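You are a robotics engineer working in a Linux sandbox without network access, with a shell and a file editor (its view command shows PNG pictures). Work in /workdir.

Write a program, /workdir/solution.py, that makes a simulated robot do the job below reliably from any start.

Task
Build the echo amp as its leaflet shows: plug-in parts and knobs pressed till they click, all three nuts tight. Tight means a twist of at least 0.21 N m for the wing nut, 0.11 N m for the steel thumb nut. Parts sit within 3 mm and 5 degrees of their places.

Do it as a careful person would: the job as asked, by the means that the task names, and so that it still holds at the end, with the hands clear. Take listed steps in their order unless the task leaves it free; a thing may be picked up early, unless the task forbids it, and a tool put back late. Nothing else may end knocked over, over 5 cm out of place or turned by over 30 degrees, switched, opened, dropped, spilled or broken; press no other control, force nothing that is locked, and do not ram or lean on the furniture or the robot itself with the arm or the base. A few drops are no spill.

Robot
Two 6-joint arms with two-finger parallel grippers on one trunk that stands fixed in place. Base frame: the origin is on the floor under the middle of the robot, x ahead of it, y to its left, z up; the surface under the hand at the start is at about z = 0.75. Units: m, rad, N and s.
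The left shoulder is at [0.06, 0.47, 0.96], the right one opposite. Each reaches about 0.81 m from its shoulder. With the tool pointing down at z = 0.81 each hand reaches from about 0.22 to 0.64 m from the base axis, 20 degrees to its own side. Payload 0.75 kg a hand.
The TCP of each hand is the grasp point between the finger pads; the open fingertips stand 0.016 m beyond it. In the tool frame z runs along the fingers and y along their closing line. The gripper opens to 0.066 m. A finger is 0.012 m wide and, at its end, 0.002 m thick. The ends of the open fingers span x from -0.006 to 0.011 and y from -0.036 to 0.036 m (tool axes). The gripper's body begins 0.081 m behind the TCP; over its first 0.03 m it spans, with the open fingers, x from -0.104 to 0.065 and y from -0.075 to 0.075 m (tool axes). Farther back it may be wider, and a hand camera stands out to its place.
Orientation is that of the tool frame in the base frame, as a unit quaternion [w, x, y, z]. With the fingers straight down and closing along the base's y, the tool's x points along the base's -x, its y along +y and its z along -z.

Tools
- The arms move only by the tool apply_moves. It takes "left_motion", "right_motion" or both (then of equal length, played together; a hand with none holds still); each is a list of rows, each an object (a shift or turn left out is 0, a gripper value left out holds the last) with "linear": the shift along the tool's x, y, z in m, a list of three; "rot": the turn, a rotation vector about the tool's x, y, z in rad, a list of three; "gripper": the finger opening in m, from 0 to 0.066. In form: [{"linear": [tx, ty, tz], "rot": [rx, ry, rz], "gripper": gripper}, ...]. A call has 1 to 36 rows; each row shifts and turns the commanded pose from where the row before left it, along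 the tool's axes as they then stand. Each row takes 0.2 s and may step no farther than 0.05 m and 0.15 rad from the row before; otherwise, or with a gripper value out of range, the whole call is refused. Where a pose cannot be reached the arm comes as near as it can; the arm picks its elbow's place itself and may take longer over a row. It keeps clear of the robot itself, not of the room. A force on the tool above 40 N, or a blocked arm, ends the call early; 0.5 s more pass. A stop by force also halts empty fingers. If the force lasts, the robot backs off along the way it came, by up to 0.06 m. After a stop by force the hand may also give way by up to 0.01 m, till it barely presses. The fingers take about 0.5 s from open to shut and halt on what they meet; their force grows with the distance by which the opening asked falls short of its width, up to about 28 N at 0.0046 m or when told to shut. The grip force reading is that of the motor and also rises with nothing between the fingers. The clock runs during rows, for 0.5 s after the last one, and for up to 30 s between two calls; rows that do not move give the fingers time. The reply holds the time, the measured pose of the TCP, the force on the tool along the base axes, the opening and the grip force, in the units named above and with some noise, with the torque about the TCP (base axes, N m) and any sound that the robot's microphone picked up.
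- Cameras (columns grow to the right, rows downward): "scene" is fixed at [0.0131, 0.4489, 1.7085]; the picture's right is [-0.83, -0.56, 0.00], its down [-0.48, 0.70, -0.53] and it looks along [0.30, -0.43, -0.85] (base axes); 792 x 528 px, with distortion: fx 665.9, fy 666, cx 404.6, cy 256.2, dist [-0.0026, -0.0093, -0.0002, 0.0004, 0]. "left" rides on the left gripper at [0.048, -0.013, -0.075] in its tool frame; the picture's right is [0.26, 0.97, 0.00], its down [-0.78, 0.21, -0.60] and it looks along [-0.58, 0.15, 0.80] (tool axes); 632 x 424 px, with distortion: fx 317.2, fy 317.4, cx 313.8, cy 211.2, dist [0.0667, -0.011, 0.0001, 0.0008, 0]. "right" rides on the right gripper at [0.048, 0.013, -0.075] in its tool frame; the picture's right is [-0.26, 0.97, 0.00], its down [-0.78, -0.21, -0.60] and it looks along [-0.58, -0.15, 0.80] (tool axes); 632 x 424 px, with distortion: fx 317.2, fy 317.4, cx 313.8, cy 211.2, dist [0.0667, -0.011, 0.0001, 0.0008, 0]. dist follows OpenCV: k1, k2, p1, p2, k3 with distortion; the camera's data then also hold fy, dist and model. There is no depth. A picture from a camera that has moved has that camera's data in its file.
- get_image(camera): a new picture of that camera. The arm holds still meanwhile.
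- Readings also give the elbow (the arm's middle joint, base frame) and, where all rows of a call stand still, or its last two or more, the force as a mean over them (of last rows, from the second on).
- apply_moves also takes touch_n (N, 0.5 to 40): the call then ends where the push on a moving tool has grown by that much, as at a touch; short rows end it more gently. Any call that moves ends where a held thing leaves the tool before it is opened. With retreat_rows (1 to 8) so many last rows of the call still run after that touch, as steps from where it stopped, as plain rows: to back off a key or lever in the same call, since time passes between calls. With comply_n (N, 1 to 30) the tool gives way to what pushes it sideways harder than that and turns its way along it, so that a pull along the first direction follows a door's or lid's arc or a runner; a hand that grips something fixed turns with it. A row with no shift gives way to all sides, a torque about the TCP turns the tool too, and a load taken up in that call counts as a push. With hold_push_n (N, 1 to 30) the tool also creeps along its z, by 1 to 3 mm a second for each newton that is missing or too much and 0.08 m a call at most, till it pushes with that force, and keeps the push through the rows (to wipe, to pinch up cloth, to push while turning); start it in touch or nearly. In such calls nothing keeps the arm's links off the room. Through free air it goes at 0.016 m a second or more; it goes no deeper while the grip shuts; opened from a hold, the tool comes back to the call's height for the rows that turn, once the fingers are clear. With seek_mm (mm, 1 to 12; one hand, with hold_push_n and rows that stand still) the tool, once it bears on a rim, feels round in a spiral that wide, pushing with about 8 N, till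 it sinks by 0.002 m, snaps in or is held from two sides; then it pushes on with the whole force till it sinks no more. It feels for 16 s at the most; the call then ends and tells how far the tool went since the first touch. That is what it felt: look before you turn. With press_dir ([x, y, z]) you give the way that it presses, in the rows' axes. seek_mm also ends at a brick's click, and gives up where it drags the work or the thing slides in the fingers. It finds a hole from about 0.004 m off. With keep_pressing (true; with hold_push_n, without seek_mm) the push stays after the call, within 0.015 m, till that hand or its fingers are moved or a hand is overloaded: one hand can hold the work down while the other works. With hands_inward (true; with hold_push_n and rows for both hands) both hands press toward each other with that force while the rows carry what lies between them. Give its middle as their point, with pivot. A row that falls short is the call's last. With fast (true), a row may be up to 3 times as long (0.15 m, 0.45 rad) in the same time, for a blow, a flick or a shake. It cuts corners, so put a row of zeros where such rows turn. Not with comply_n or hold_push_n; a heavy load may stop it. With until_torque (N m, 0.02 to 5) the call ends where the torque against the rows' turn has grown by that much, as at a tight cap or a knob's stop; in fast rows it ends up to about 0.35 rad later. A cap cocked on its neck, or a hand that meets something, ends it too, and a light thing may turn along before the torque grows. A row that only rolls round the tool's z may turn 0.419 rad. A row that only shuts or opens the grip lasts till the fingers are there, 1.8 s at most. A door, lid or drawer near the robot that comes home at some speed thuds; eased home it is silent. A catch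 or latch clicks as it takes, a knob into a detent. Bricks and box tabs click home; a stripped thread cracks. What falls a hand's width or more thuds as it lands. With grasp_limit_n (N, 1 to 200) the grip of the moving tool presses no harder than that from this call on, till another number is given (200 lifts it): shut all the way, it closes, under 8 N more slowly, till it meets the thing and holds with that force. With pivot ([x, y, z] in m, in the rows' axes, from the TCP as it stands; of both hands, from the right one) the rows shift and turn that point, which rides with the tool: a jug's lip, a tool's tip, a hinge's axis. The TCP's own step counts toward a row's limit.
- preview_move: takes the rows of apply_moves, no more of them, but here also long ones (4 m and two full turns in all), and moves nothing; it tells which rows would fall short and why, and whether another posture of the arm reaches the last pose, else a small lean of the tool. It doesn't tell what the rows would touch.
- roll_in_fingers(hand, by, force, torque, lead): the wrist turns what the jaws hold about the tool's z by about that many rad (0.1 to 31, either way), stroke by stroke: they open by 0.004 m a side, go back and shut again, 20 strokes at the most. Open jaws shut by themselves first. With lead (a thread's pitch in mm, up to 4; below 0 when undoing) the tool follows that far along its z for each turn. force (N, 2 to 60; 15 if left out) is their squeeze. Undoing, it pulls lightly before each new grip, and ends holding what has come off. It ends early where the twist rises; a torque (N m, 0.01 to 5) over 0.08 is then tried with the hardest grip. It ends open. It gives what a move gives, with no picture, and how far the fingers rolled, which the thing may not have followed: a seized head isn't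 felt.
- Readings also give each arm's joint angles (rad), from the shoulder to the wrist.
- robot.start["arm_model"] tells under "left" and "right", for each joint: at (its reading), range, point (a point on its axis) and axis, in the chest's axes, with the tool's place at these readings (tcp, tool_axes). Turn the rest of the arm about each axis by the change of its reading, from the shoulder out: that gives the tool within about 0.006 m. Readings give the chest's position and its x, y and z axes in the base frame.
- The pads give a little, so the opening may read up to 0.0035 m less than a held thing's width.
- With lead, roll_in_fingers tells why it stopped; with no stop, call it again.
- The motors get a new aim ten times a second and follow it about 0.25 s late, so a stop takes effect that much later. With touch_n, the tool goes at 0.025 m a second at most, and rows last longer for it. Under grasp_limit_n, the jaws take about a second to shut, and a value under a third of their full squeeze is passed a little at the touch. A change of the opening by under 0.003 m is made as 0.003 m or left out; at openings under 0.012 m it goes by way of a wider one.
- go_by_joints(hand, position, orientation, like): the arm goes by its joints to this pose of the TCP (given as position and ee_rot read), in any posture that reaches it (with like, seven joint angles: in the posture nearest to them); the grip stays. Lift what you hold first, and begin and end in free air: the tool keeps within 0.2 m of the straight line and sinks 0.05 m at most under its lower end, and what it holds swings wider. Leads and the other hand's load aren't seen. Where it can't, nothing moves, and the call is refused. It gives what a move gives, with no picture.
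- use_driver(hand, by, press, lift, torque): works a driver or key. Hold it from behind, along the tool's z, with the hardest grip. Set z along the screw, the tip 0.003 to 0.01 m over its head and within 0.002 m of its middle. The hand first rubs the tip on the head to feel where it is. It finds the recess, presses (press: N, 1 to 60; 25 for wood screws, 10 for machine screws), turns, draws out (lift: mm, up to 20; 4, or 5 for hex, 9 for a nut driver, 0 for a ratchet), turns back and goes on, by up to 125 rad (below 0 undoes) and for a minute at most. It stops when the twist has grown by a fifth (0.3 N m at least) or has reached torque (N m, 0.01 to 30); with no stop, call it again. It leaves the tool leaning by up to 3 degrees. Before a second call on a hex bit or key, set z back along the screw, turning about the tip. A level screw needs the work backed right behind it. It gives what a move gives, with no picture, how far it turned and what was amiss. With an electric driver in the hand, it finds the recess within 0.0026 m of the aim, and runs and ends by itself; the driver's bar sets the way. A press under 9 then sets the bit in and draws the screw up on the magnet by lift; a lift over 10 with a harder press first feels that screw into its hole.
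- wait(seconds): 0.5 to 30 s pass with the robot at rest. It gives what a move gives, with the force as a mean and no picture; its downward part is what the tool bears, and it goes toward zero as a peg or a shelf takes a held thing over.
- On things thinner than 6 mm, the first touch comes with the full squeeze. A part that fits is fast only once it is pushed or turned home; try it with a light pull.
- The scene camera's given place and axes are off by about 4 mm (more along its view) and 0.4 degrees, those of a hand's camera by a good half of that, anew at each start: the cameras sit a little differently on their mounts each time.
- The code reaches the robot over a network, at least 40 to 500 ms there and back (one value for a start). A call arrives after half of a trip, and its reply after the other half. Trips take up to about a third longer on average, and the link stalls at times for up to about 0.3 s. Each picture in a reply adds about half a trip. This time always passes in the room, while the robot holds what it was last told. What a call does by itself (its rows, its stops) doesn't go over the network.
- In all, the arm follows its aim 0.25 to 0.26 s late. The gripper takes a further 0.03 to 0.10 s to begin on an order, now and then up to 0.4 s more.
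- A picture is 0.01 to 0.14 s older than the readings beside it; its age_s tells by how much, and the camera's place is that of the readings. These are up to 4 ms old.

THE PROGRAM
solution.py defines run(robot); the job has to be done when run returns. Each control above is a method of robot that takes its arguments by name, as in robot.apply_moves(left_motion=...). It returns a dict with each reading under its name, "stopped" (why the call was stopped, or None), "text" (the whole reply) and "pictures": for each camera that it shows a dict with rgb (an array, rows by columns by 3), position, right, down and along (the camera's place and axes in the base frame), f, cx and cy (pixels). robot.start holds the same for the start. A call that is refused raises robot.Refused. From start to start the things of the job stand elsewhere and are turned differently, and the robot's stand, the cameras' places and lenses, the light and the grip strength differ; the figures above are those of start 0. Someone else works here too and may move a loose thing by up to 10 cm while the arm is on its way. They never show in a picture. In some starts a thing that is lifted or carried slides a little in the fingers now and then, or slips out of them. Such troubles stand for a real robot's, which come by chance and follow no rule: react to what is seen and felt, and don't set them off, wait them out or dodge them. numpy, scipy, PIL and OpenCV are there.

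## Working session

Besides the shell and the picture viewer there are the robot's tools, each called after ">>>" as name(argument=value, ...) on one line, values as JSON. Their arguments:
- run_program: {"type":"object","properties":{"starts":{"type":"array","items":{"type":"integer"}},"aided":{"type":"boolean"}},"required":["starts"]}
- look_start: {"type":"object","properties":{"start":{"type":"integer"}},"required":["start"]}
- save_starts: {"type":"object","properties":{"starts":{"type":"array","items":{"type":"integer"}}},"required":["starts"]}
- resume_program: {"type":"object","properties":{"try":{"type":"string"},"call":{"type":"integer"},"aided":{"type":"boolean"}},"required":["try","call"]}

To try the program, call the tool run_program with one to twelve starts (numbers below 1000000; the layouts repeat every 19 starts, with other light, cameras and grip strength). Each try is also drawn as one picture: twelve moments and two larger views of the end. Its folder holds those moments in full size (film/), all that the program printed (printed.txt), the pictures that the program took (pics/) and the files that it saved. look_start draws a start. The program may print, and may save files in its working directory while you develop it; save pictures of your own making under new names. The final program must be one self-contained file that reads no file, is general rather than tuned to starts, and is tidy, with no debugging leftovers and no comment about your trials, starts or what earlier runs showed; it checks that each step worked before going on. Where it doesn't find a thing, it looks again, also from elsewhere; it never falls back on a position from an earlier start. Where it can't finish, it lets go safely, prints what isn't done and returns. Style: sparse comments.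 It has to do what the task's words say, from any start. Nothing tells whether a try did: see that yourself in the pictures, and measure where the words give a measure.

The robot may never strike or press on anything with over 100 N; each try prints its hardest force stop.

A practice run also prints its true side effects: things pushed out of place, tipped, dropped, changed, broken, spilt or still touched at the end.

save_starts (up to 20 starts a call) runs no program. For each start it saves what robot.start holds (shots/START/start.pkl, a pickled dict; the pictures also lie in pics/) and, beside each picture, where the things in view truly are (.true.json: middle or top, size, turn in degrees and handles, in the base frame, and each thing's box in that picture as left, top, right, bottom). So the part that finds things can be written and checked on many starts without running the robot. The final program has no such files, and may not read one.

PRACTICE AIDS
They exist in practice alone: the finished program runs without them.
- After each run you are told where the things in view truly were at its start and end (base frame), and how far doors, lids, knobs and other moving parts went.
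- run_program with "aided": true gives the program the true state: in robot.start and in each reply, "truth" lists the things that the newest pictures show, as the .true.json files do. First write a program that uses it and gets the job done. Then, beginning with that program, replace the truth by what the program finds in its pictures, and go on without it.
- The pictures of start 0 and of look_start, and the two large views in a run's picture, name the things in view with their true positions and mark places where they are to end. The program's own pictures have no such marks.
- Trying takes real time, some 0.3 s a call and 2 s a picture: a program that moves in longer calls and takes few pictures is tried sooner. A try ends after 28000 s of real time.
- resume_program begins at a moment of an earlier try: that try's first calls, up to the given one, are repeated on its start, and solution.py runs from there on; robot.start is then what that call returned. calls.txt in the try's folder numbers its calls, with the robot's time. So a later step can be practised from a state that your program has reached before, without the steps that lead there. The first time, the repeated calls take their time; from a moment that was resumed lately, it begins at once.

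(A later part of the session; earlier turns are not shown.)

```bash
cd /workdir/dev; cat src/p9_bench.py
```

```text
# ---------------------------------------------------------------- handling things

# Tool poses, from a point, that show the point at a slant between the open fingers.
PEEKS = np.array([pose(R=DOWN @ about(Y, lean * DEG)) @ pose((back, 0, -height))
                  for lean in LEANS[:9] for back, height in ((55, 50), (70, 85))])


class Bench(World):
    """The arms' skills at the table."""

    def travel(self, arm, goal, opening=None):
        if not self.other(arm).parked:
            self.park(self.other(arm))
        arm.parked = False
        self.steer(arm, goal, opening)

    def park(self, arm):
        side = np.sign(arm.shoulder[Y])
        self.steer(arm, pose((330, side * 480, 980), about(Z, -side * 0.3) @ DOWN))
        arm.parked = True

    def steer(self, arm, goal, opening=None, again=True):
        """Moves over everything to a pose. Near full stretch, friction alone may stop the arm; then it goes on once."""
        cargo = apply(arm.held.local, arm.held.shape.points) if arm.held else np.zeros((0, 3))
        path = route(self.room(), arm, goal, max(arm.gap, opening or 0), cargo)
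        motions = np.diff([arm.exact_joints()] + path, axis=0)
        path = [q + arm.trail(motion) for q, motion in zip(path, motions) if np.abs(motion).max() > 0.004]
        try:
            arm.follow(path + path[-1:])
        except Overloaded:
            if not again or arm.spare_reach(arm.T) > 50:
                raise
            self.steer(arm, goal, opening, False)
        if opening is not None and abs(opening - arm.opening) > 0.5:
            arm.grip(opening)
        arm.lead = np.zeros(6)

    def settle(self, arm, goal, sideways, upward):
        for _ in range(5):
            arm.land(goal)
            miss = apply(arm.T, PINCH) - apply(goal, PINCH)
            if norm(miss[:2]) < sideways and abs(miss[Z]) < upward:
                break

    def find_top(self, thing):
        """Looks at an end of a lying part to learn which end is its top."""
        tools = shifted(YAWS[:, None] @ PEEKS, thing.middle).reshape(-1, 4, 4)
        room, costs, votes = self.room([thing]), [], []
        for arm in self.arms:
            ways = (tools @ arm.camera.local)[:, :3, 3] - thing.middle
            sight = thing.middle + np.linspace(0.15, 1, 30)[:, None, None] * ways
            hidden = (sight[..., Z] < room.maps[4][room.cells(sight)]).any(0)
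            costs.append(grasp_costs(self.room(), arm, raised(tools, -10), 52, 0.1) + 9 * hidden + norm(ways) / 40
                         + 8 * (1 - np.abs(unit(ways) @ thing.T[:3, Z])))
        costs = np.array(costs)
        for _ in range(4):
            a, k = np.unravel_index(costs.argmin(), costs.shape)
            costs[a, norm(tools[:, :3, 3] - tools[k, :3, 3]) < 35] += 3
            arm = self.arms[a]
            self.travel(arm, tools[k], 66)
            if (arm.camera.place - thing.middle) @ thing.T[:3, Z] < 0:
                thing.local, votes = half_turned(thing.local, thing.shape), [-vote for vote in votes]
            view = self.view(arm)
            if not self.measure(view, arm, thing, NUDGED):
                self.lose(thing, "is not where it was")
            marked, plain = (view.shades(view.project(apply(thing.fit.T, points))[None])[0].mean(0)
                             for points in thing.kind.badge)
            silver = shade(SILVER) - shade(thing.shape.colour)
            votes.append((marked - plain) @ silver / (silver @ silver) - 0.24)
            self.note(view, arm, f"top {thing.name} {np.round(votes, 2)} {thing.fit.share:.2f}")  # DEV
            if abs(sum(votes)) > 0.12:
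                break
        if sum(votes) < 0:
            thing.local = half_turned(thing.local, thing.shape)
        thing.top_known = True

    def take(self, arm, thing, grip):
        start, width = thing.middle, grip.width

        def goal():
            return thing.T @ grip.T

        def check(least):
            if not self.measure(self.view(arm), arm, thing, NUDGED, least) or norm(thing.middle - start) > 12:
                self.lose(thing, "is not where it was")

        self.travel(arm, raised(goal(), 42), self.room([thing]).opening(goal(), grip))
        check(0.55)
        arm.land(raised(goal(), 14))
        check(0.42)
        if arm.opening < width + 11 and width < 50:
            self.settle(arm, raised(goal(), 7), 0.8, 1.5)
            arm.sink(arm.place[Z] - goal()[Z, 3])
            print("   tight", thing.name, (arm.place - goal()[:3, 3]).round(1))  # DEV
        else:
            self.settle(arm, goal(), 1.0, 0.8)
        off = twist_between(np.eye(4), inverse(arm.T) @ goal())
        arm.grip(0)
        if not max(width - 4.5, 0.6 * width) < arm.gap < width + 2:
            raise Failed(f"the grip missed the {thing.name}")
        if thing.kind not in self.origins or not self.on_amp(thing):
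            self.origins[thing.kind] = thing.T
        thing.reset(arm, nudged(np.eye(4), off * (1, 0, 1, 0, 1, 0)) @ inverse(grip.T), IN_HAND)
        arm.held, arm.load, arm.hold = thing, thing.kind.weight, grip

    def check_grip(self, arm, at_amp=False):
        """Measures how the held thing lies in the fingers."""
        thing = arm.held
        seen = self.look(arm, thing, SLIPPED, at_amp)
        slid = norm(apply(thing.local @ arm.hold.T, PINCH) - PINCH)
        print("   slid", round(slid, 1), round(arm.gap, 1)) if slid > 3 else None  # DEV
        if not seen or slid > 7 or arm.gap < 0.5 * arm.hold.width:
            raise Failed(f"the {thing.name} is not in the fingers as it was")

    def let_go(self, arm, parent):
        thing, arm.held, arm.load = arm.held, None, 0.0
        thing.attach(parent)
        arm.grip(self.room([thing]).opening(arm.T, arm.hold))
        arm.rise(35)

    def set_down(self, arm, T, checked=True):
        thing = arm.held

        def goal(height):
            return raised(T @ inverse(thing.local), height)

        self.travel(arm, goal(25))
        if checked:
            self.check_grip(arm)
        arm.land(goal(4))
        arm.sink(thing.place[Z] - T[Z, 3] + 1)
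        self.let_go(arm, None)
        thing.reset(None, T, SET_DOWN)
        if not self.look(arm, thing, doubt=NUDGED):
            self.lose(thing, "did not stay as it was set down")

    def refuge(self, arm):
        """Where to put down what the hand carries: a small thing on a bare spot, a large one where it came from."""
        thing, room = arm.held, self.room()
        poses, cramped = self.spots(room, thing, thing.place)
        poses = poses[:, None] @ thing.kind.turns
        costs = grasp_costs(room, arm, poses @ inverse(thing.local), arm.hold.width, 0.3) + cramped[:, None] + tilt_of(poses)
        if thing.shape.radius > 35 or np.isinf(costs).all():
            return self.origins[thing.kind]
        return poses[np.unravel_index(costs.argmin(), costs.shape)]

    def free(self, arm):
        """Puts down what the hand carries, opens it and lifts it clear."""
        thing = arm.held
        for _ in range(2):
            with suppress(Failed):
                arm.pause()
                if arm.held and not thing.mounted and arm.gap > 1.5:
                    arm.rise(25)
                    self.set_down(arm, self.refuge(arm), checked=False)
        if arm.held and thing.mounted:
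            thing.attach(None if thing is self.chassis else self.chassis)
        elif arm.held:
            self.forget(thing)
        arm.held, arm.load = None, 0.0
        with suppress(Stopped):
            arm.grip(min(arm.gap + 10, 66))
            arm.rise(45)

    def drag(self, arm, goal):
        """Pulls what the hand grips along the table till the tool is at the goal."""
        lead = np.zeros(6)
        for _ in range(10):
            way = twist_between(arm.T, goal)
            if norm(way[:2]) < 5:
                break
            q = arm.joints(nudged(arm.T, way * min(1, 20 / norm(way[:2]))))
            arm.go(q + lead)
            lead = np.clip(lead + 0.6 * (q - arm.exact_joints()), -0.1, 0.1)
        arm.go(arm.exact_joints())

    def haul(self, chassis, goal):
        """Slides the chassis over the table."""
        costs = self.costs(self.room([chassis]), CHASSIS, [chassis.T, goal], 0.3).sum(0)[..., 0]
        a, g = np.unravel_index(costs.argmin(), costs.shape)
        if np.isinf(costs.min()):
            raise Failed("the chassis is out of reach")
        arm = self.arms[a]
        self.take(arm, chassis, CHASSIS.grips[g])
        for _ in range(8):
            chassis.loosen(NUDGED / 4 + IN_HAND / 4)
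            way = twist_between(chassis.T, goal) if self.look(arm, chassis, doubt=NUDGED) else np.zeros(6)
            print("   haul", arm.name, way[:3].round(), (way[3:] / DEG).round(1), round(arm.gap, 1))  # DEV
            if norm(way[:2]) < 7:
                break
            self.drag(arm, nudged(chassis.T, way * min(1, 45 / norm(way[:2]))) @ inverse(chassis.local))
        self.let_go(arm, None)
        chassis.reset(None, CHASSIS.resting(chassis.T), HAULED)
        if not self.look(arm, chassis, doubt=NUDGED):
            raise Failed("the chassis is not where it was left")

    def spots(self, room, thing, goal):
        """Poses in which to set a thing down, for either arm and between the two, and how cramped they are."""
        if thing.kind is HOOD and self.on_amp(thing):
            return self.origins[HOOD][None], np.zeros(1)
        grid = np.array([(x, y, TABLE_Z) for x in range(290, 640, 10) for y in range(-520, 530, 10)])
        free = room.free_radius(grid) - min(thing.shape.radius, 40)
        far = np.array([norm(grid[:, :2] - arm.shoulder[:2]) for arm in self.arms])
        detour = norm(grid - thing.place) + norm(grid - goal)
        merits = [np.minimum(free, 90) - 0.5 * np.maximum(np.abs(d - 420) - 50, 0) - 0.05 * detour for d in far]
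        merits += [np.minimum(free, 40) - 0.5 * np.maximum(far[k], 650) - np.maximum(far[1 - k], 560) for k in (0, 1)]
        merits += [np.minimum(free, 55) - np.maximum(far.max(0), 570)]
        chosen, left = [], free > 12
        for merit in merits + merits:
            if left.any():
                chosen.append(np.where(left, merit, -np.inf).argmax())
                left &= norm(grid - grid[chosen[-1]]) > 25
        kind, tilt = thing.kind, tilt_of(thing.T)
        rests = [rest for rest in kind.rests if tilt_of(rest) < 2.5] if kind.lies or tilt > 1 else kind.rests[:1]
        poses = kind.poses(rests + [kind.flip] * int(tilt > 2.5))
        poses = shifted(poses, grid[chosen, None]).reshape(-1, 4, 4)
        free = room.free_radius(placed(poses, thing.shape.points)).min(1)
        return poses[free > 10], np.maximum(50 - free[free > 10], 0) / 20

    def costs(self, room, kind, poses, lean_cost):
        """Grasp costs by pose, arm, grip and symmetric turn of the part."""
        tools = np.reshape(poses, (-1, 1, 1, 4, 4)) @ kind.turns @ kind.tools[:, None]
        return np.stack([grasp_costs(room, arm, tools, kind.widths[:, None], lean_cost) for arm in self.arms],
                        1) + kind.fines[:, None]

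    def plan(self, thing, site):
        """The arm and grip to take a thing with, and where to set it down first. With no site, it is only put aside."""
        kind, room, toll = thing.kind, self.room([thing]), REGRASP * (1 + thing.regrasps / 2)
        here = self.costs(room, kind, thing.T, 0.3)[0]
        direct = np.full(here.shape[:2], np.inf)
        if site:
            direct = self.costs(room, kind, site.T, 1e3 if site.torque else 2.0)[0].min(-1)
            direct[:, kind.fines >= MAKESHIFT] = np.inf
        onward = direct
        if (here.min(-1) + direct).min() > toll:
            poses, cramped = self.spots(room, thing, site.T[:3, 3] if site else thing.place)
            there = self.costs(room, kind, poses, 0.3) + cramped[:, None, None, None] / 2
            detour = norm(poses[:, :3, 3] - thing.place) / 400
            for _ in range(4):
                beyond = (there.min(-1) + onward).min((1, 2)) if site else detour
                through = there + toll + beyond[:, None, None, None]
                onward = np.minimum(direct, through.min((0, 3), initial=np.inf))
        total = here + onward[..., None]
        a, g, turn_index = np.unravel_index(total.argmin(), total.shape)
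        if total.min() > 100:
            raise Failed(f"no way to bring the {thing.name} to its place")
        stop = None
        if direct[a, g] > onward[a, g]:
            k, other_turn = np.unravel_index(through[:, a, g].argmin(), through[:, a, g].shape)
            stop = poses[k] @ kind.turns[other_turn]
        self.total = total.min()  # DEV
        return self.arms[a], g, kind.turns[turn_index], stop

    def ease(self, thing, without=(), ghosts=()):
        """The cost of the best grip on a thing where it lies, as if other things were gone or were there."""
        return self.costs(Room(self.ground, self.bodies([thing, *without]) + list(ghosts)), thing.kind, thing.T, 0.3).min()

    def clear_away(self, things, area):
        """Puts things aside, off the area that these points span."""
        ground = self.ground.copy()
        Room.stamp(self.ground, area * (1, 1, 0) + (TABLE_Z + 0.5) * UP)
        try:
            for thing in things:
                self.lift(thing, None)
        finally:
            self.ground = ground

    def unblock(self, thing):
        """Moves a loose neighbour that keeps the hand from a thing."""
        if np.isinf(self.ease(thing)):
            for other in sorted(self.loose(), key=lambda other: norm(other.place - thing.place))[1:6]:
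                if np.isfinite(self.ease(thing, [other])) and np.isfinite(self.ease(other)):
                    return self.clear_away([other], thing.place + 75 * YAWS[:, :3, X])

    def lift(self, thing, site):
        """Picks a thing up and, if it needs another grip, sets it down. Returns the arm that still holds it."""
        self.unblock(thing)
        if not thing.top_known and 1 < tilt_of(thing.T) < 2.5:
            self.find_top(thing)
        arm, g, turned, stop = self.plan(thing, site)
        thing.local, grip = thing.local @ turned, thing.kind.grips[g]
        if stop is None and thing.shape.radius > 50:
            self.travel(arm, raised(site.T @ grip.T, 45), 66)
            if not self.bearings(self.view(arm), arm):
                raise Failed("the amp is not where it was")
        self.take(arm, thing, grip)
        arm.rise(20)
        self.check_grip(arm)
        if stop is None:
            return arm
        self.set_down(arm, stop)
        thing.regrasps += 1
        return None

    def fetch(self, thing, site):
        """Gets the thing into a hand that can bring it to its site. Returns that arm."""
        for _ in range(7):
            hides_amp = thing.kind is HOOD and self.on_amp(thing)
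            arm = self.lift(thing, None if hides_amp else site)
            if arm:
                return arm
        raise Failed(f"the {thing.name} could not be regrasped")

    def enter(self, arm, site):
        """Lines the held part up over its site and lowers it in, feeling around if it does not go."""
        thing = arm.held
        tools = site.T @ site.kind.turns @ inverse(thing.local)
        awkward = grasp_costs(self.room(), arm, tools, arm.hold.width, 1.0)
        roll = joints_for(shifted(tools, -arm.shoulder))[0][:, 5]
        site.local = site.local @ site.kind.turns[(np.minimum(awkward, 50) + 0.1 * np.abs(roll + 1.5 * (site.torque > 0))).argmin()]

        def goal(height, side=0):
            return shifted(site.T @ inverse(thing.local), side + (site.entry + height) * UP)

        def sunk():
            return site.entry - site.miss(thing)[1]

        for height in (60 if thing.kind is HOOD else 25, 70):
            self.travel(arm, goal(height))
            self.check_grip(arm, True)
            if self.amp_seen or thing.shape.radius > 50:
                break
        else:
            raise Failed("the amp is not where it was")
        bias = np.zeros(3)
        for attempt in range(10):
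            side = 0.45 * np.sqrt(max(attempt - 1, 0)) * about(Z, 2.4 * attempt)[:, X]
            for landing in range(5):
                arm.land(goal(3, side + bias))
                if not landing:
                    self.check_grip(arm, True)
                off = apply(thing.T, site.keys) - apply(goal(3, side + bias) @ thing.local, site.keys)
                if norm(off[:, :2]).max() < site.play * (1 + landing / 5):
                    break
            before = site.miss(thing)  # DEV
            arm.sink(4.5 - sunk())
            for depth in (-np.inf, 0.8):
                if depth < sunk() < 2.2:
                    arm.go(arm.aim + arm.lean_on(-3 * UP, thing.place))
            print("   enter", attempt, landing, np.round(before, 2), np.round(site.miss(thing), 2), bias.round(1), arm.force)  # DEV
            if sunk() < 0.8:
                bias = np.clip(bias + 0.5 * (site.T[:3, 3] + side - thing.place) * (1, 1, 0), -2, 2)
            elif sunk() < 2.2 and site.clicks and attempt > 1:
                self.press(arm, thing.place, (7, 10, 13))
            if sunk() > 2.2 or "snap" in arm.heard:
                return
        raise Failed(f"the {thing.name} does not go in")

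    def press(self, arm, point, forces):
        """Bears down harder and harder till a part is heard to click or something gives."""
        q, level = arm.aim, arm.place[Z]
        with suppress(Stopped):
            for force in forces:
                if "snap" in arm.heard or arm.place[Z] < level - 2.5:
                    break
                arm.go(q + arm.lean_on(-force * UP, point))
                print("   press", force, arm.force, round(arm.place[Z] - level, 1), arm.heard)  # DEV

    def insert(self, thing, site):
        """Brings a part to its site. A nut is left in the fingers, on the start of its thread."""
        arm = self.fetch(thing, site)
        site.arm, arm.heard = arm, ""
        self.enter(arm, site)
        if site.torque:
            arm.sink(site.miss(thing)[1] - 4)
            return site.adopt(thing, 5, THREADED)
        if "snap" not in arm.heard:
            arm.sink(site.miss(thing)[1] + 0.5)
            self.press(arm, thing.place, (7, 10, 13, 16) if site.clicks else (3,))
        if not site.clicks and site.miss(thing)[1] > 4:
            raise Failed(f"the {thing.name} does not go down to its seat")
        site.part, thing.mounted = thing, True
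        site.done = site.clicks and "snap" in arm.heard
        print("   seat", np.round(site.miss(thing), 2))  # DEV
        arm.relax()
        self.chassis.loosen(JOLTED * (1 + site.miss(thing)[0] ** 2))
        self.let_go(arm, site.base)
        site.adopt(thing, 0, SEATED)
        seen = self.look(arm, thing, SLIPPED, True)
        sideways, height = site.miss(thing)
        print("   left", seen, np.round(site.miss(thing), 2))  # DEV
        site.done |= not site.clicks and seen and sideways < 3 and height < 2

    def push_home(self, site):
        """Presses on the top of a part that stands in its socket, with the fingertips."""
        thing, kind = site.part, site.kind
        top = thing.shape.high[Z] * UP
        grips = (kind.turns[:, None] @ kind.tools[(kind.widths == kind.widths[0]) & (tilt_of(kind.tools) > 2)]).reshape(-1, 4, 4)
        grips = shifted(grips, top - (grips @ (PINCH[X], 0, TIP, 1))[:, :3])
        room, tools = self.room([thing]), thing.T @ grips
        costs = np.array([grasp_costs(room, arm, tools, -3, 2.0) + 0.01 * norm((tools - arm.T)[:, :3, Y]) + arm.parked
                          for arm in self.arms])
        a, g = np.unravel_index(costs.argmin(), costs.shape)
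        arm, grip = self.arms[a], grips[g]
        self.travel(arm, raised(thing.T @ grip, 25), 0 if kind.shape.high[:2].max() < 11 else 12)
        if not self.look(arm, thing, SLIPPED, True) or site.miss(thing)[0] > 4:
            site.disown()
            raise Failed(f"the {thing.name} is not in its socket")
        self.settle(arm, raised(thing.T @ grip, 4), 1.2, 2)
        arm.heard = ""
        arm.sink(4.5)
        self.press(arm, apply(thing.T, top), (10, 14, 18))
        site.done |= "snap" in arm.heard
        arm.rise(30)
        self.chassis.loosen(JOLTED)

    def nut_grip(self, site, ahead):
        """The tool's pose at the start of a stroke, with the nut so far ahead of the roll axis."""
        nut, arm, winged = site.part, site.arm, site.kind is WING
        heading = joints_for(shifted(pose(nut.place, DOWN), -arm.shoulder))[0][5] + 1.45
        R = about(Z, heading + winged * wrap(yaw_of(nut.T) - heading, np.pi)) @ DOWN
        return pose(nut.place + (TIP + (4.5 if winged else 3.8) - site.miss(nut)[1]) * UP - ahead * R[:, X], R)

    def screw(self, site):
        """Turns a nut home in strokes. A wing nut is tight at its torque, a round one once the fingers have slipped on it."""
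        nut, arm, winged = site.part, site.arm, site.kind is WING
        opening, free, proof, rubs = 48 if winged else 34, [], 0.0, False
        if not arm.held:
            self.travel(arm, raised(self.nut_grip(site, 0), 25), opening)
            if not self.look(arm, nut, SLIPPED, True) and self.amp_seen:
                site.disown()
                self.lose(nut, "is not on its thread")
        for stroke in range(32):
            height = site.miss(nut)[1]
            near_seat = height < (2 if rubs else 1)
            if not arm.held:
                self.settle(arm, self.nut_grip(site, 2.5 if near_seat else 0.8), 1.0, 0.7)
                arm.grip(0)
                if arm.gap < 9:
                    raise Failed(f"the grip missed the {nut.name}")
                arm.held = nut
            nut.attach(arm)
            start, roll, idle = arm.aim, arm.q[5], np.mean(free) if free else 0.1
            if winged:
                extra = arm.twist(np.pi, 0.45, idle + 1.45 * site.torque) - idle
                proof += 0.5 * (near_seat and extra[-1] >= 1.45 * site.torque)
            else:
                extra = (arm.twist(1.8, 0.3) if near_seat else arm.twist(np.pi, 0.45, idle + 1.1 * site.torque)) - idle
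                proof += near_seat * max(extra.mean() - 0.02, 0) / (2.2 * site.torque)
            free += list(extra + idle) if stroke and height > 2 else []
            rubs, turned, arm.held = extra[-3:].mean() > 0.06, arm.q[5] - roll, None
            site.adopt(nut, max(height - turned / 7.3, 0), THREADED + winged * spread(0, (0, 0, 15)))
            self.chassis.loosen(4 * JOLTED)
            arm.grip(opening)
            if not stroke or height < 2:
                self.look(arm, nut, at_amp=True)
            arm.go(start)
            if not self.look(arm, nut, at_amp=True) and not self.amp_seen:
                raise Failed("the amp is not where it was")
            print("   stroke", stroke, np.round(site.miss(nut), 1), round(idle, 3), (extra * 100).round(), round(proof, 2), TRUE(self, nut))  # DEV
            if proof >= 1:
                site.done = True
                return arm.rise(35)
        raise Failed(f"the {nut.name} does not tighten")
```

```bash
cd /workdir/dev; cat src/p2_parts.py
```

```text
# ---------------------------------------------------------------- the kit

# Colours are red, green, blue and the finish: 1 mirrors its surroundings, -1 is rounded and shows no creases.
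BENCH = (215, 202, 172, 0)
BLACK = (45, 44, 44, 0)
SLATE = (66, 66, 70, 0)
WHITE = (235, 230, 222, 0)
STEEL = (175, 175, 172, 1)
PLATE = (150, 155, 160, 1)
SILVER = (190, 192, 190, 1)
BORE = (75, 70, 55, 0)
BRASS = (190, 140, 45, 0)
COPPER = (190, 95, 35, -1)
GREEN = (52, 105, 67, 0)
POT = (55, 125, 92, 0)
BLUE = (60, 110, 210, 0)
NAVY = (52, 66, 125, 0)
RED = (205, 60, 52, 0)
BROWN = (185, 125, 60, 0)
ORANGE = (250, 160, 60, 0)
YELLOW = (225, 200, 50, 0)

POST = (-62, 30)
STUDS = [(-88, -16), (88, -16)]
SHAFTS = [(x, -46) for x in (-57, -19, 19, 57)]
SOCKETS = {"sink": (2, 18, 44.6, 18.6, BLACK), "relay": (41, 14, 19.6, 23.5, BLACK),
           "blue": (-12, -10, 11.5, 30.5, BLUE), "red": (14, -10, 11.5, 30.5, RED),
           "fuse": (39, -10, 23.6, 9.7, WHITE)}
CAP_SOCKETS = [(-40, 13), (-40, -11)]


def chassis_shape():
    s = Shape(3.0)
    s.box(0, 0, 207, 138.6, 6.6, 7, PLATE)
    s.frame(0, 0, 200, 132, 2.4, 7, 13.1, PLATE)
    s.step = 1.5
    for i, j in itertools.product((-1, 0, 1), (-1, 1)):
        s.drum(34 + 53 * i, 30 + 22 * j, 4, 7, 17.1, WHITE)
    for i in (-1, 1):
        s.drum(34 + 53 * i, 8, 1.85, 17.1, 21.5, WHITE, rims=())
        s.drum(71 * i, -40, 1.85, 30, 34, WHITE, rims=())
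    for i in (-1, 0, 1):
        s.box(71 * i, -46, 7.9, 23.9, 7, 30, WHITE)
    for x, y in STUDS:
        s.drum(x, y, 3.8, 7, 59.6, BRASS)
        s.drum(x, y, 2.45, 59.6, 72, STEEL, rims=())
    s.drum(*POST, 8.05, 7, 25, BLACK, rims=(0,))
    s.drum(*POST, 4.5, 25, 31, BLACK, rims=(), sides=False)
    s.drum(*POST, 2.85, 31, 53, STEEL, rims=())
    return s.done()


def main_shape():
    s = Shape(2.0)
    s.box(0, 0, 116, 55.8, 0, 1.6, GREEN)
    for i in (-1, 1):
        s.spot(53 * i, -22, 2.2, 1.6, SILVER)
    for x, y in CAP_SOCKETS:
        s.drum(x, y, 10.55, 1.6, 6.25, BLACK, bore=8.25)
    for x, y, width, depth, colour in SOCKETS.values():
        s.frame(x, y, width, depth, 1.95, 1.6, 6.25, colour)
    return s.done()


def tone_shape():
    s = Shape(2.0)
    s.box(0, 0, 152, 26, 0, 1.6, BROWN)
    for i in (-1, 1):
        s.spot(71 * i, 6, 2.25, 1.6, SILVER)
    for x, _ in SHAFTS:
        s.box(x, 0, 13.5, 13.5, 1.6, 11.4, POT)
        s.drum(x, 0, 3, 11.4, 45, STEEL)
    s.box(0, 9.4, 14, 5, 1.6, 7.6, WHITE)
    return s.done()


def hood_shape():
    s = Shape(2.0)
    s.box(0, 0, 205, 137.2, 0, 54, NAVY)
    s.step = 1.5
    for x, y in SHAFTS:
        s.spot(x, y, 4.7, 54, (12, 12, 14, 1))
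    for x, y in STUDS:
        s.spot(x, y, 3.55, 54, (12, 12, 14, 1))
    for i in (-1, 1):
        s.drum(42 * i, 6, 4.6, 54, 76, STEEL, rims=(0,))
    s.box(0, 6, 84, 9.2, 79.5, 88.5, STEEL, False)
    return s.done()


def ring_shape():
    s = Shape(2.0)
    s.drum(0, 0, 28, 7, 18, YELLOW)
    s.drum(0, 0, 27.9, 7.1, 21, COPPER, rims=(), sides=False)
    s.drum(0, 0, 27.1, 2.6, 24.2, COPPER, rims=(1,), sides=False)
    s.drum(0, 0, 21, 0, 26, COPPER, rims=(), sides=False)
    return s.done()


def disc_shape():
    s = Shape(1.5)
    s.drum(0, 0, 23, 0, 2, STEEL, rims=(1,), sides=False)
    s.drum(0, 0, 8, 2, 8.7, STEEL)
    s.spot(0, 0, 3.45, 8.7, BORE)
    return s.done()


def wing_shape():
    s = Shape(1.2)
    s.drum(0, 0, 6.5, 0, 9, STEEL)
    s.spot(0, 0, 3.2, 9, BORE)
    for i in (-1, 1):
        s.box(11 * i, 0, 10, 2.4, 3, 13, STEEL)
    return s.done()


def nut_shape():
    s = Shape(1.2)
    s.drum(0, 0, 6.95, 0, 10, STEEL)
    s.spot(0, 0, 2.8, 10, BORE)
    return s.done()


def knob_shape():
    s = Shape(1.2)
    s.drum(0, 0, 9.5, 0, 14.8, BLACK)
    s.drum(0, 0, 8.6, 14.8, 16, BLACK, rims=(), sides=False)
    s.spot(0, 0, 7.55, 16, SILVER)
    return s.done()


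def cap_shape():
    s = Shape(1.2)
    s.drum(0, 0, 7.9, 0.4, 25.3, NAVY)
    s.drum(0, 0, 6.9, 0, 25.95, NAVY, rims=(), sides=False)
    s.spot(0, 0, 6.0, 26, SILVER)
    return s.done()


def relay_shape():
    s = Shape(1.2)
    s.box(0, 0, 15, 18.8, 0, 16.8, ORANGE)
    return s.done()


def fuse_shape():
    s = Shape(1.2)
    s.box(0, 0, 18.8, 4.8, 0, 17, YELLOW)
    for i in (-1, 1):
        s.box(5 * i, 0, 3.2, 1.7, 17, 17.05, SILVER)
    return s.done()


def sink_shape():
    s = Shape(2.0)
    s.box(0, 0, 40, 2.9, 0, 32, STEEL)
    for x in np.linspace(-19.4, 19.4, 9):
        s.box(x, 0, 1.26, 14, 0, 32, STEEL)
    return s.done()


def module_shape(colour, chip):
    s = Shape(1.2)
    s.box(0, 0, 7.2, 25.4, 0, 7.7, BLACK)
    s.box(0, 0, 1.6, 26, 7.7, 30.5, colour)
    s.box(0, 0, 5.4, 12, 15, 26, chip)
    return s.done()


def rack_shape():
    s = Shape(2.0)
    s.box(0, 0, 46, 46, -4, 0, SLATE)
    s.frame(0, 0, 15, 34, 3, 0, 4, SLATE)
    return s.done()


# A finger's cross sections from its tip back: z, x from and to, and its inner and outer face.
FINGER = [(16, -1.3, 7.5, 0, 2), (-15, -12.5, 15, 3, 15.1), (-45, -26, 29, 3, 27), (-78, -26, 29, 0, 30)]


def finger_shape(side, margin):
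    s = Shape(1.5)
    rings = [[(x, side * u, z + margin) for x in (x0 - margin, x1 + margin) for u in (inner, outer + margin)]
             for z, x0, x1, inner, outer in FINGER]
    for near, far in zip(rings, rings[1:]):
        s.wedge(near + far, BLACK)
    for k in (0, 3):
        s.line(rings[0][k], rings[1][k])
    s.line(rings[0][0], rings[0][2])
    return s.done()


TIP = 16.0
PINCH = np.array([3.0, 0.0, 11.0])
DOWN = np.diag([-1.0, 1.0, -1.0])
YAWS = spin(np.arange(24) * np.pi / 12)
MAKESHIFT = 5.0
LEANS = (0, 8, -8, 16, -16, 24, -24, 32, -32, 40, -40, 48, -48)


Pinch = namedtuple("Pinch", "point heading width fine cant slack floor", defaults=(0, 0, 9, None))
Grip = namedtuple("Grip", "T width fine slack")


class Kind:
    """A sort of part.

    It stands on a perch or, if it lies, may lie on its side; falls are the axes and angles by which it can end up tipped.
    The badge holds silver points of its top, and plain points.
    """

    def __init__(self, name, shape, turns, pinches, lies=False, falls=(), weight=0.0, ahead=3.0, perch=0.0, badge=None):
        self.name, self.shape, self.lies, self.weight = name, shape, lies, weight
        self.ahead, self.perch, self.badge = ahead, perch, badge
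        self.turns, self.flip = spin(np.arange(turns) * 2 * np.pi / turns), self.tipped(X, 180)
        self.rests = [np.eye(4)] + [self.tipped(*fall) for fall in [(X, 90)] * lies + list(falls)]
        self.usual = raised(self.poses(self.rests[:1 + lies]), perch)
        self.grips = []
        for pinch in pinches:
            self.add(self.rests[0], pinch, (0, 180)[:1 + turns % 2], LEANS[:9 if lies else None])
            if len(self.rests) > 1 and turns > 1 and pinch.fine < MAKESHIFT:
                self.add(self.flip, pinch, (0,), LEANS[:5])
            for rest in self.rests[1:]:
                if tilt_of(rest) < 2.5 and abs((rest @ spin(pinch.heading * DEG))[Z, X]) < 0.1:
                    self.add(rest, pinch)
        if lies:
            width, _, length = shape.high - shape.low
            self.add(self.rests[1], Pinch(shape.middle, 90, length, 1), leans=LEANS[:1 if turns > 2 else None])
            for heading in np.arctan2(length, width) / DEG * np.array([-1, 1]):
                self.add(self.rests[1], Pinch(shape.middle, heading, np.hypot(width, length), MAKESHIFT))
        self.tools, self.widths, self.fines, _ = (np.array(column) for column in zip(*self.grips))

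    def tipped(self, axis, angle):
        R = about(axis, angle * DEG)
        return pose(-(np.vstack(self.shape.hulls) @ R[Z]).min() * UP, R)

    def add(self, rest, pinch, flips=(0, 180), leans=LEANS):
        """Adds grips whose fingertips stay above the part's floor and the table."""
        outline = [(-2, 0, TIP), (8, 0, TIP), (-7, 0, 1), (11, 0, 1)]
        for flip, lean in itertools.product(flips, leans):
            R = about(Z, (pinch.heading + flip - 90) * DEG) @ DOWN @ about(X, pinch.cant * DEG) @ about(Y, lean * DEG)
            from_below = R[:, Z] @ rest[:3, Z] > 0.1
            point = apply(self.flip, pinch.point) if from_below else pinch.point
            T = pose(apply(rest, point) - R @ (self.ahead, 0, PINCH[Z]), R)
            if pinch.floor and from_below:
                continue
            if pinch.floor:
                T = shifted(T, max(pinch.floor - apply(inverse(rest) @ T, outline)[:, Z].min(), 0) * rest[:3, Z])
            T = raised(T, max(0.8 - self.perch * (rest is self.rests[0]) - apply(T, outline)[:, Z].min(), 0))
            self.grips.append(Grip(inverse(rest) @ T, pinch.width, pinch.fine, pinch.slack))

    def poses(self, rests):
        """The distinct ways to turn the part in these rests, with its middle over the origin."""
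        poses = np.concatenate([YAWS[:24 // len(self.turns) if abs(rest[Z, Z]) > 0.9 else 24] @ rest for rest in rests])
        return shifted(poses, poses[:, :3, :3] @ self.shape.middle * (-1, -1, 0))

    def resting(self, T):
        """The nearest pose in which the part rests."""
        rest = max(self.rests, key=lambda rest: rest[Z, :3] @ T[Z, :3])
        level = TABLE_Z + self.perch * (rest is self.rests[0] and T[Z, 3] > TABLE_Z + self.perch / 2 - 1)
        rest = spin(yaw_of(T @ inverse(rest))) @ rest
        return shifted(rest, (*(apply(T, self.shape.middle) - apply(rest, self.shape.middle))[:2], level))


CHASSIS = Kind("chassis", chassis_shape(), 1, [Pinch((0, -46, 22), 0, 8), Pinch((0, -46, 22), 90, 24, 1.5)])
RING = Kind("ring transformer", ring_shape(), 24, [Pinch((0, 0, 13), 0, 56)], falls=[(X, 90)], weight=2.0)
DISC = Kind("clamp disc", disc_shape(), 24, [Pinch((0, 0, 7.8), 0, 16)])
WING = Kind("wing nut", wing_shape(), 2, [Pinch((0, 0, 8), 90, 13), Pinch((0, 0, 9), 0, 32, 2)]
            + [Pinch((0, 0, 8), 90 + off, 13.5, MAKESHIFT + (off / 30) ** 2) for off in (-42, -25, 25, 42)],
            falls=[(X, 90)], ahead=1.0)
TONE = Kind("tone board", tone_shape(), 1, [Pinch((x, 0, 9.5), 90, 13.5, slack=5, floor=4.3) for x in (-19, 19)]
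            + [Pinch((x, -1.5, 9.5), 0, 13.5, abs(x) / 19, slack=4.5, floor=4.3) for x, _ in SHAFTS],
            falls=[(X, -103), (X, 103)], perch=1.0)
MAIN = Kind("main board", main_shape(), 1, [Pinch((14, 0, 2.5), 90, 56), Pinch((14, 0.5, 6), 90, 54, 1.5, floor=1.4),
                                            Pinch((-12, -0.5, 7.6), 0, 11.5, 3, slack=5, floor=2.3)]
            + [Pinch((14, 0, -0.4), 90, 56, 0.5, cant) for cant in (-8, 8)], perch=11.0)
CAP = Kind("capacitor", cap_shape(), 24, [Pinch((0, 0, 17), 0, 16)], lies=True,
           badge=([(x, y, 26) for x in (-2, 2) for y in (-2, 2)], [(x, 7, z) for x in (-3, 3) for z in (6, 20)]))
RELAY = Kind("relay", relay_shape(), 2, [Pinch((0, 0, 12), 0, 15), Pinch((0, 0, 12), 90, 19)]
             + [Pinch((0, 0, 10), heading, 24, MAKESHIFT) for heading in (-51, 51)], falls=[(X, 90), (Y, 90)])
FUSE = Kind("fuse", fuse_shape(), 2, [Pinch((0, 0, 12), 0, 19), Pinch((0, 0, 12), 90, 5)], lies=True,
            badge=([(x, 0, 17) for x in (-5.6, -4.4, 4.4, 5.6)], [(x, 0, 17) for x in (-1.5, -0.5, 0.5, 1.5)]))
SINK = Kind("heat sink", sink_shape(), 2, [Pinch((0, 0, 21), 0, 40), Pinch((0, 0, 24), 90, 14)], lies=True)
MODULE_PINCHES = [Pinch((0, 0, 22), 0, 5), Pinch((0, 0, 24), 90, 24)]
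BLUE_MODULE = Kind("blue module", module_shape(BLUE, BLACK), 2, MODULE_PINCHES, falls=[(Y, 92)], perch=4.0)
RED_MODULE = Kind("red module", module_shape(RED, SILVER), 2, MODULE_PINCHES, falls=[(Y, 92)], perch=4.0)
RACK = rack_shape()
HOOD = Kind("hood", hood_shape(), 1, [Pinch((0, 6, 83), 90, 9)], weight=2.5)
NUT = Kind("thumb nut", nut_shape(), 24, [Pinch((0, 0, 6.5), 0, 14)], falls=[(X, 90)], ahead=1.0)
KNOB = Kind("knob", knob_shape(), 24, [Pinch((0, 0, 9), 0, 19)], falls=[(X, 90), (X, 180)],
            badge=([(x, y, 16) for x in (-3, 3) for y in (-3, 3)], [(x, 8.5, z) for x in (-4, 4) for z in (4, 11)]))
# In the order in which they are looked for.
KIT = {HOOD: 1, MAIN: 1, TONE: 1, RING: 1, SINK: 1, DISC: 1, BLUE_MODULE: 1, RED_MODULE: 1, RELAY: 1, CAP: 2, FUSE: 1,
       KNOB: 4, WING: 1, NUT: 2}
```

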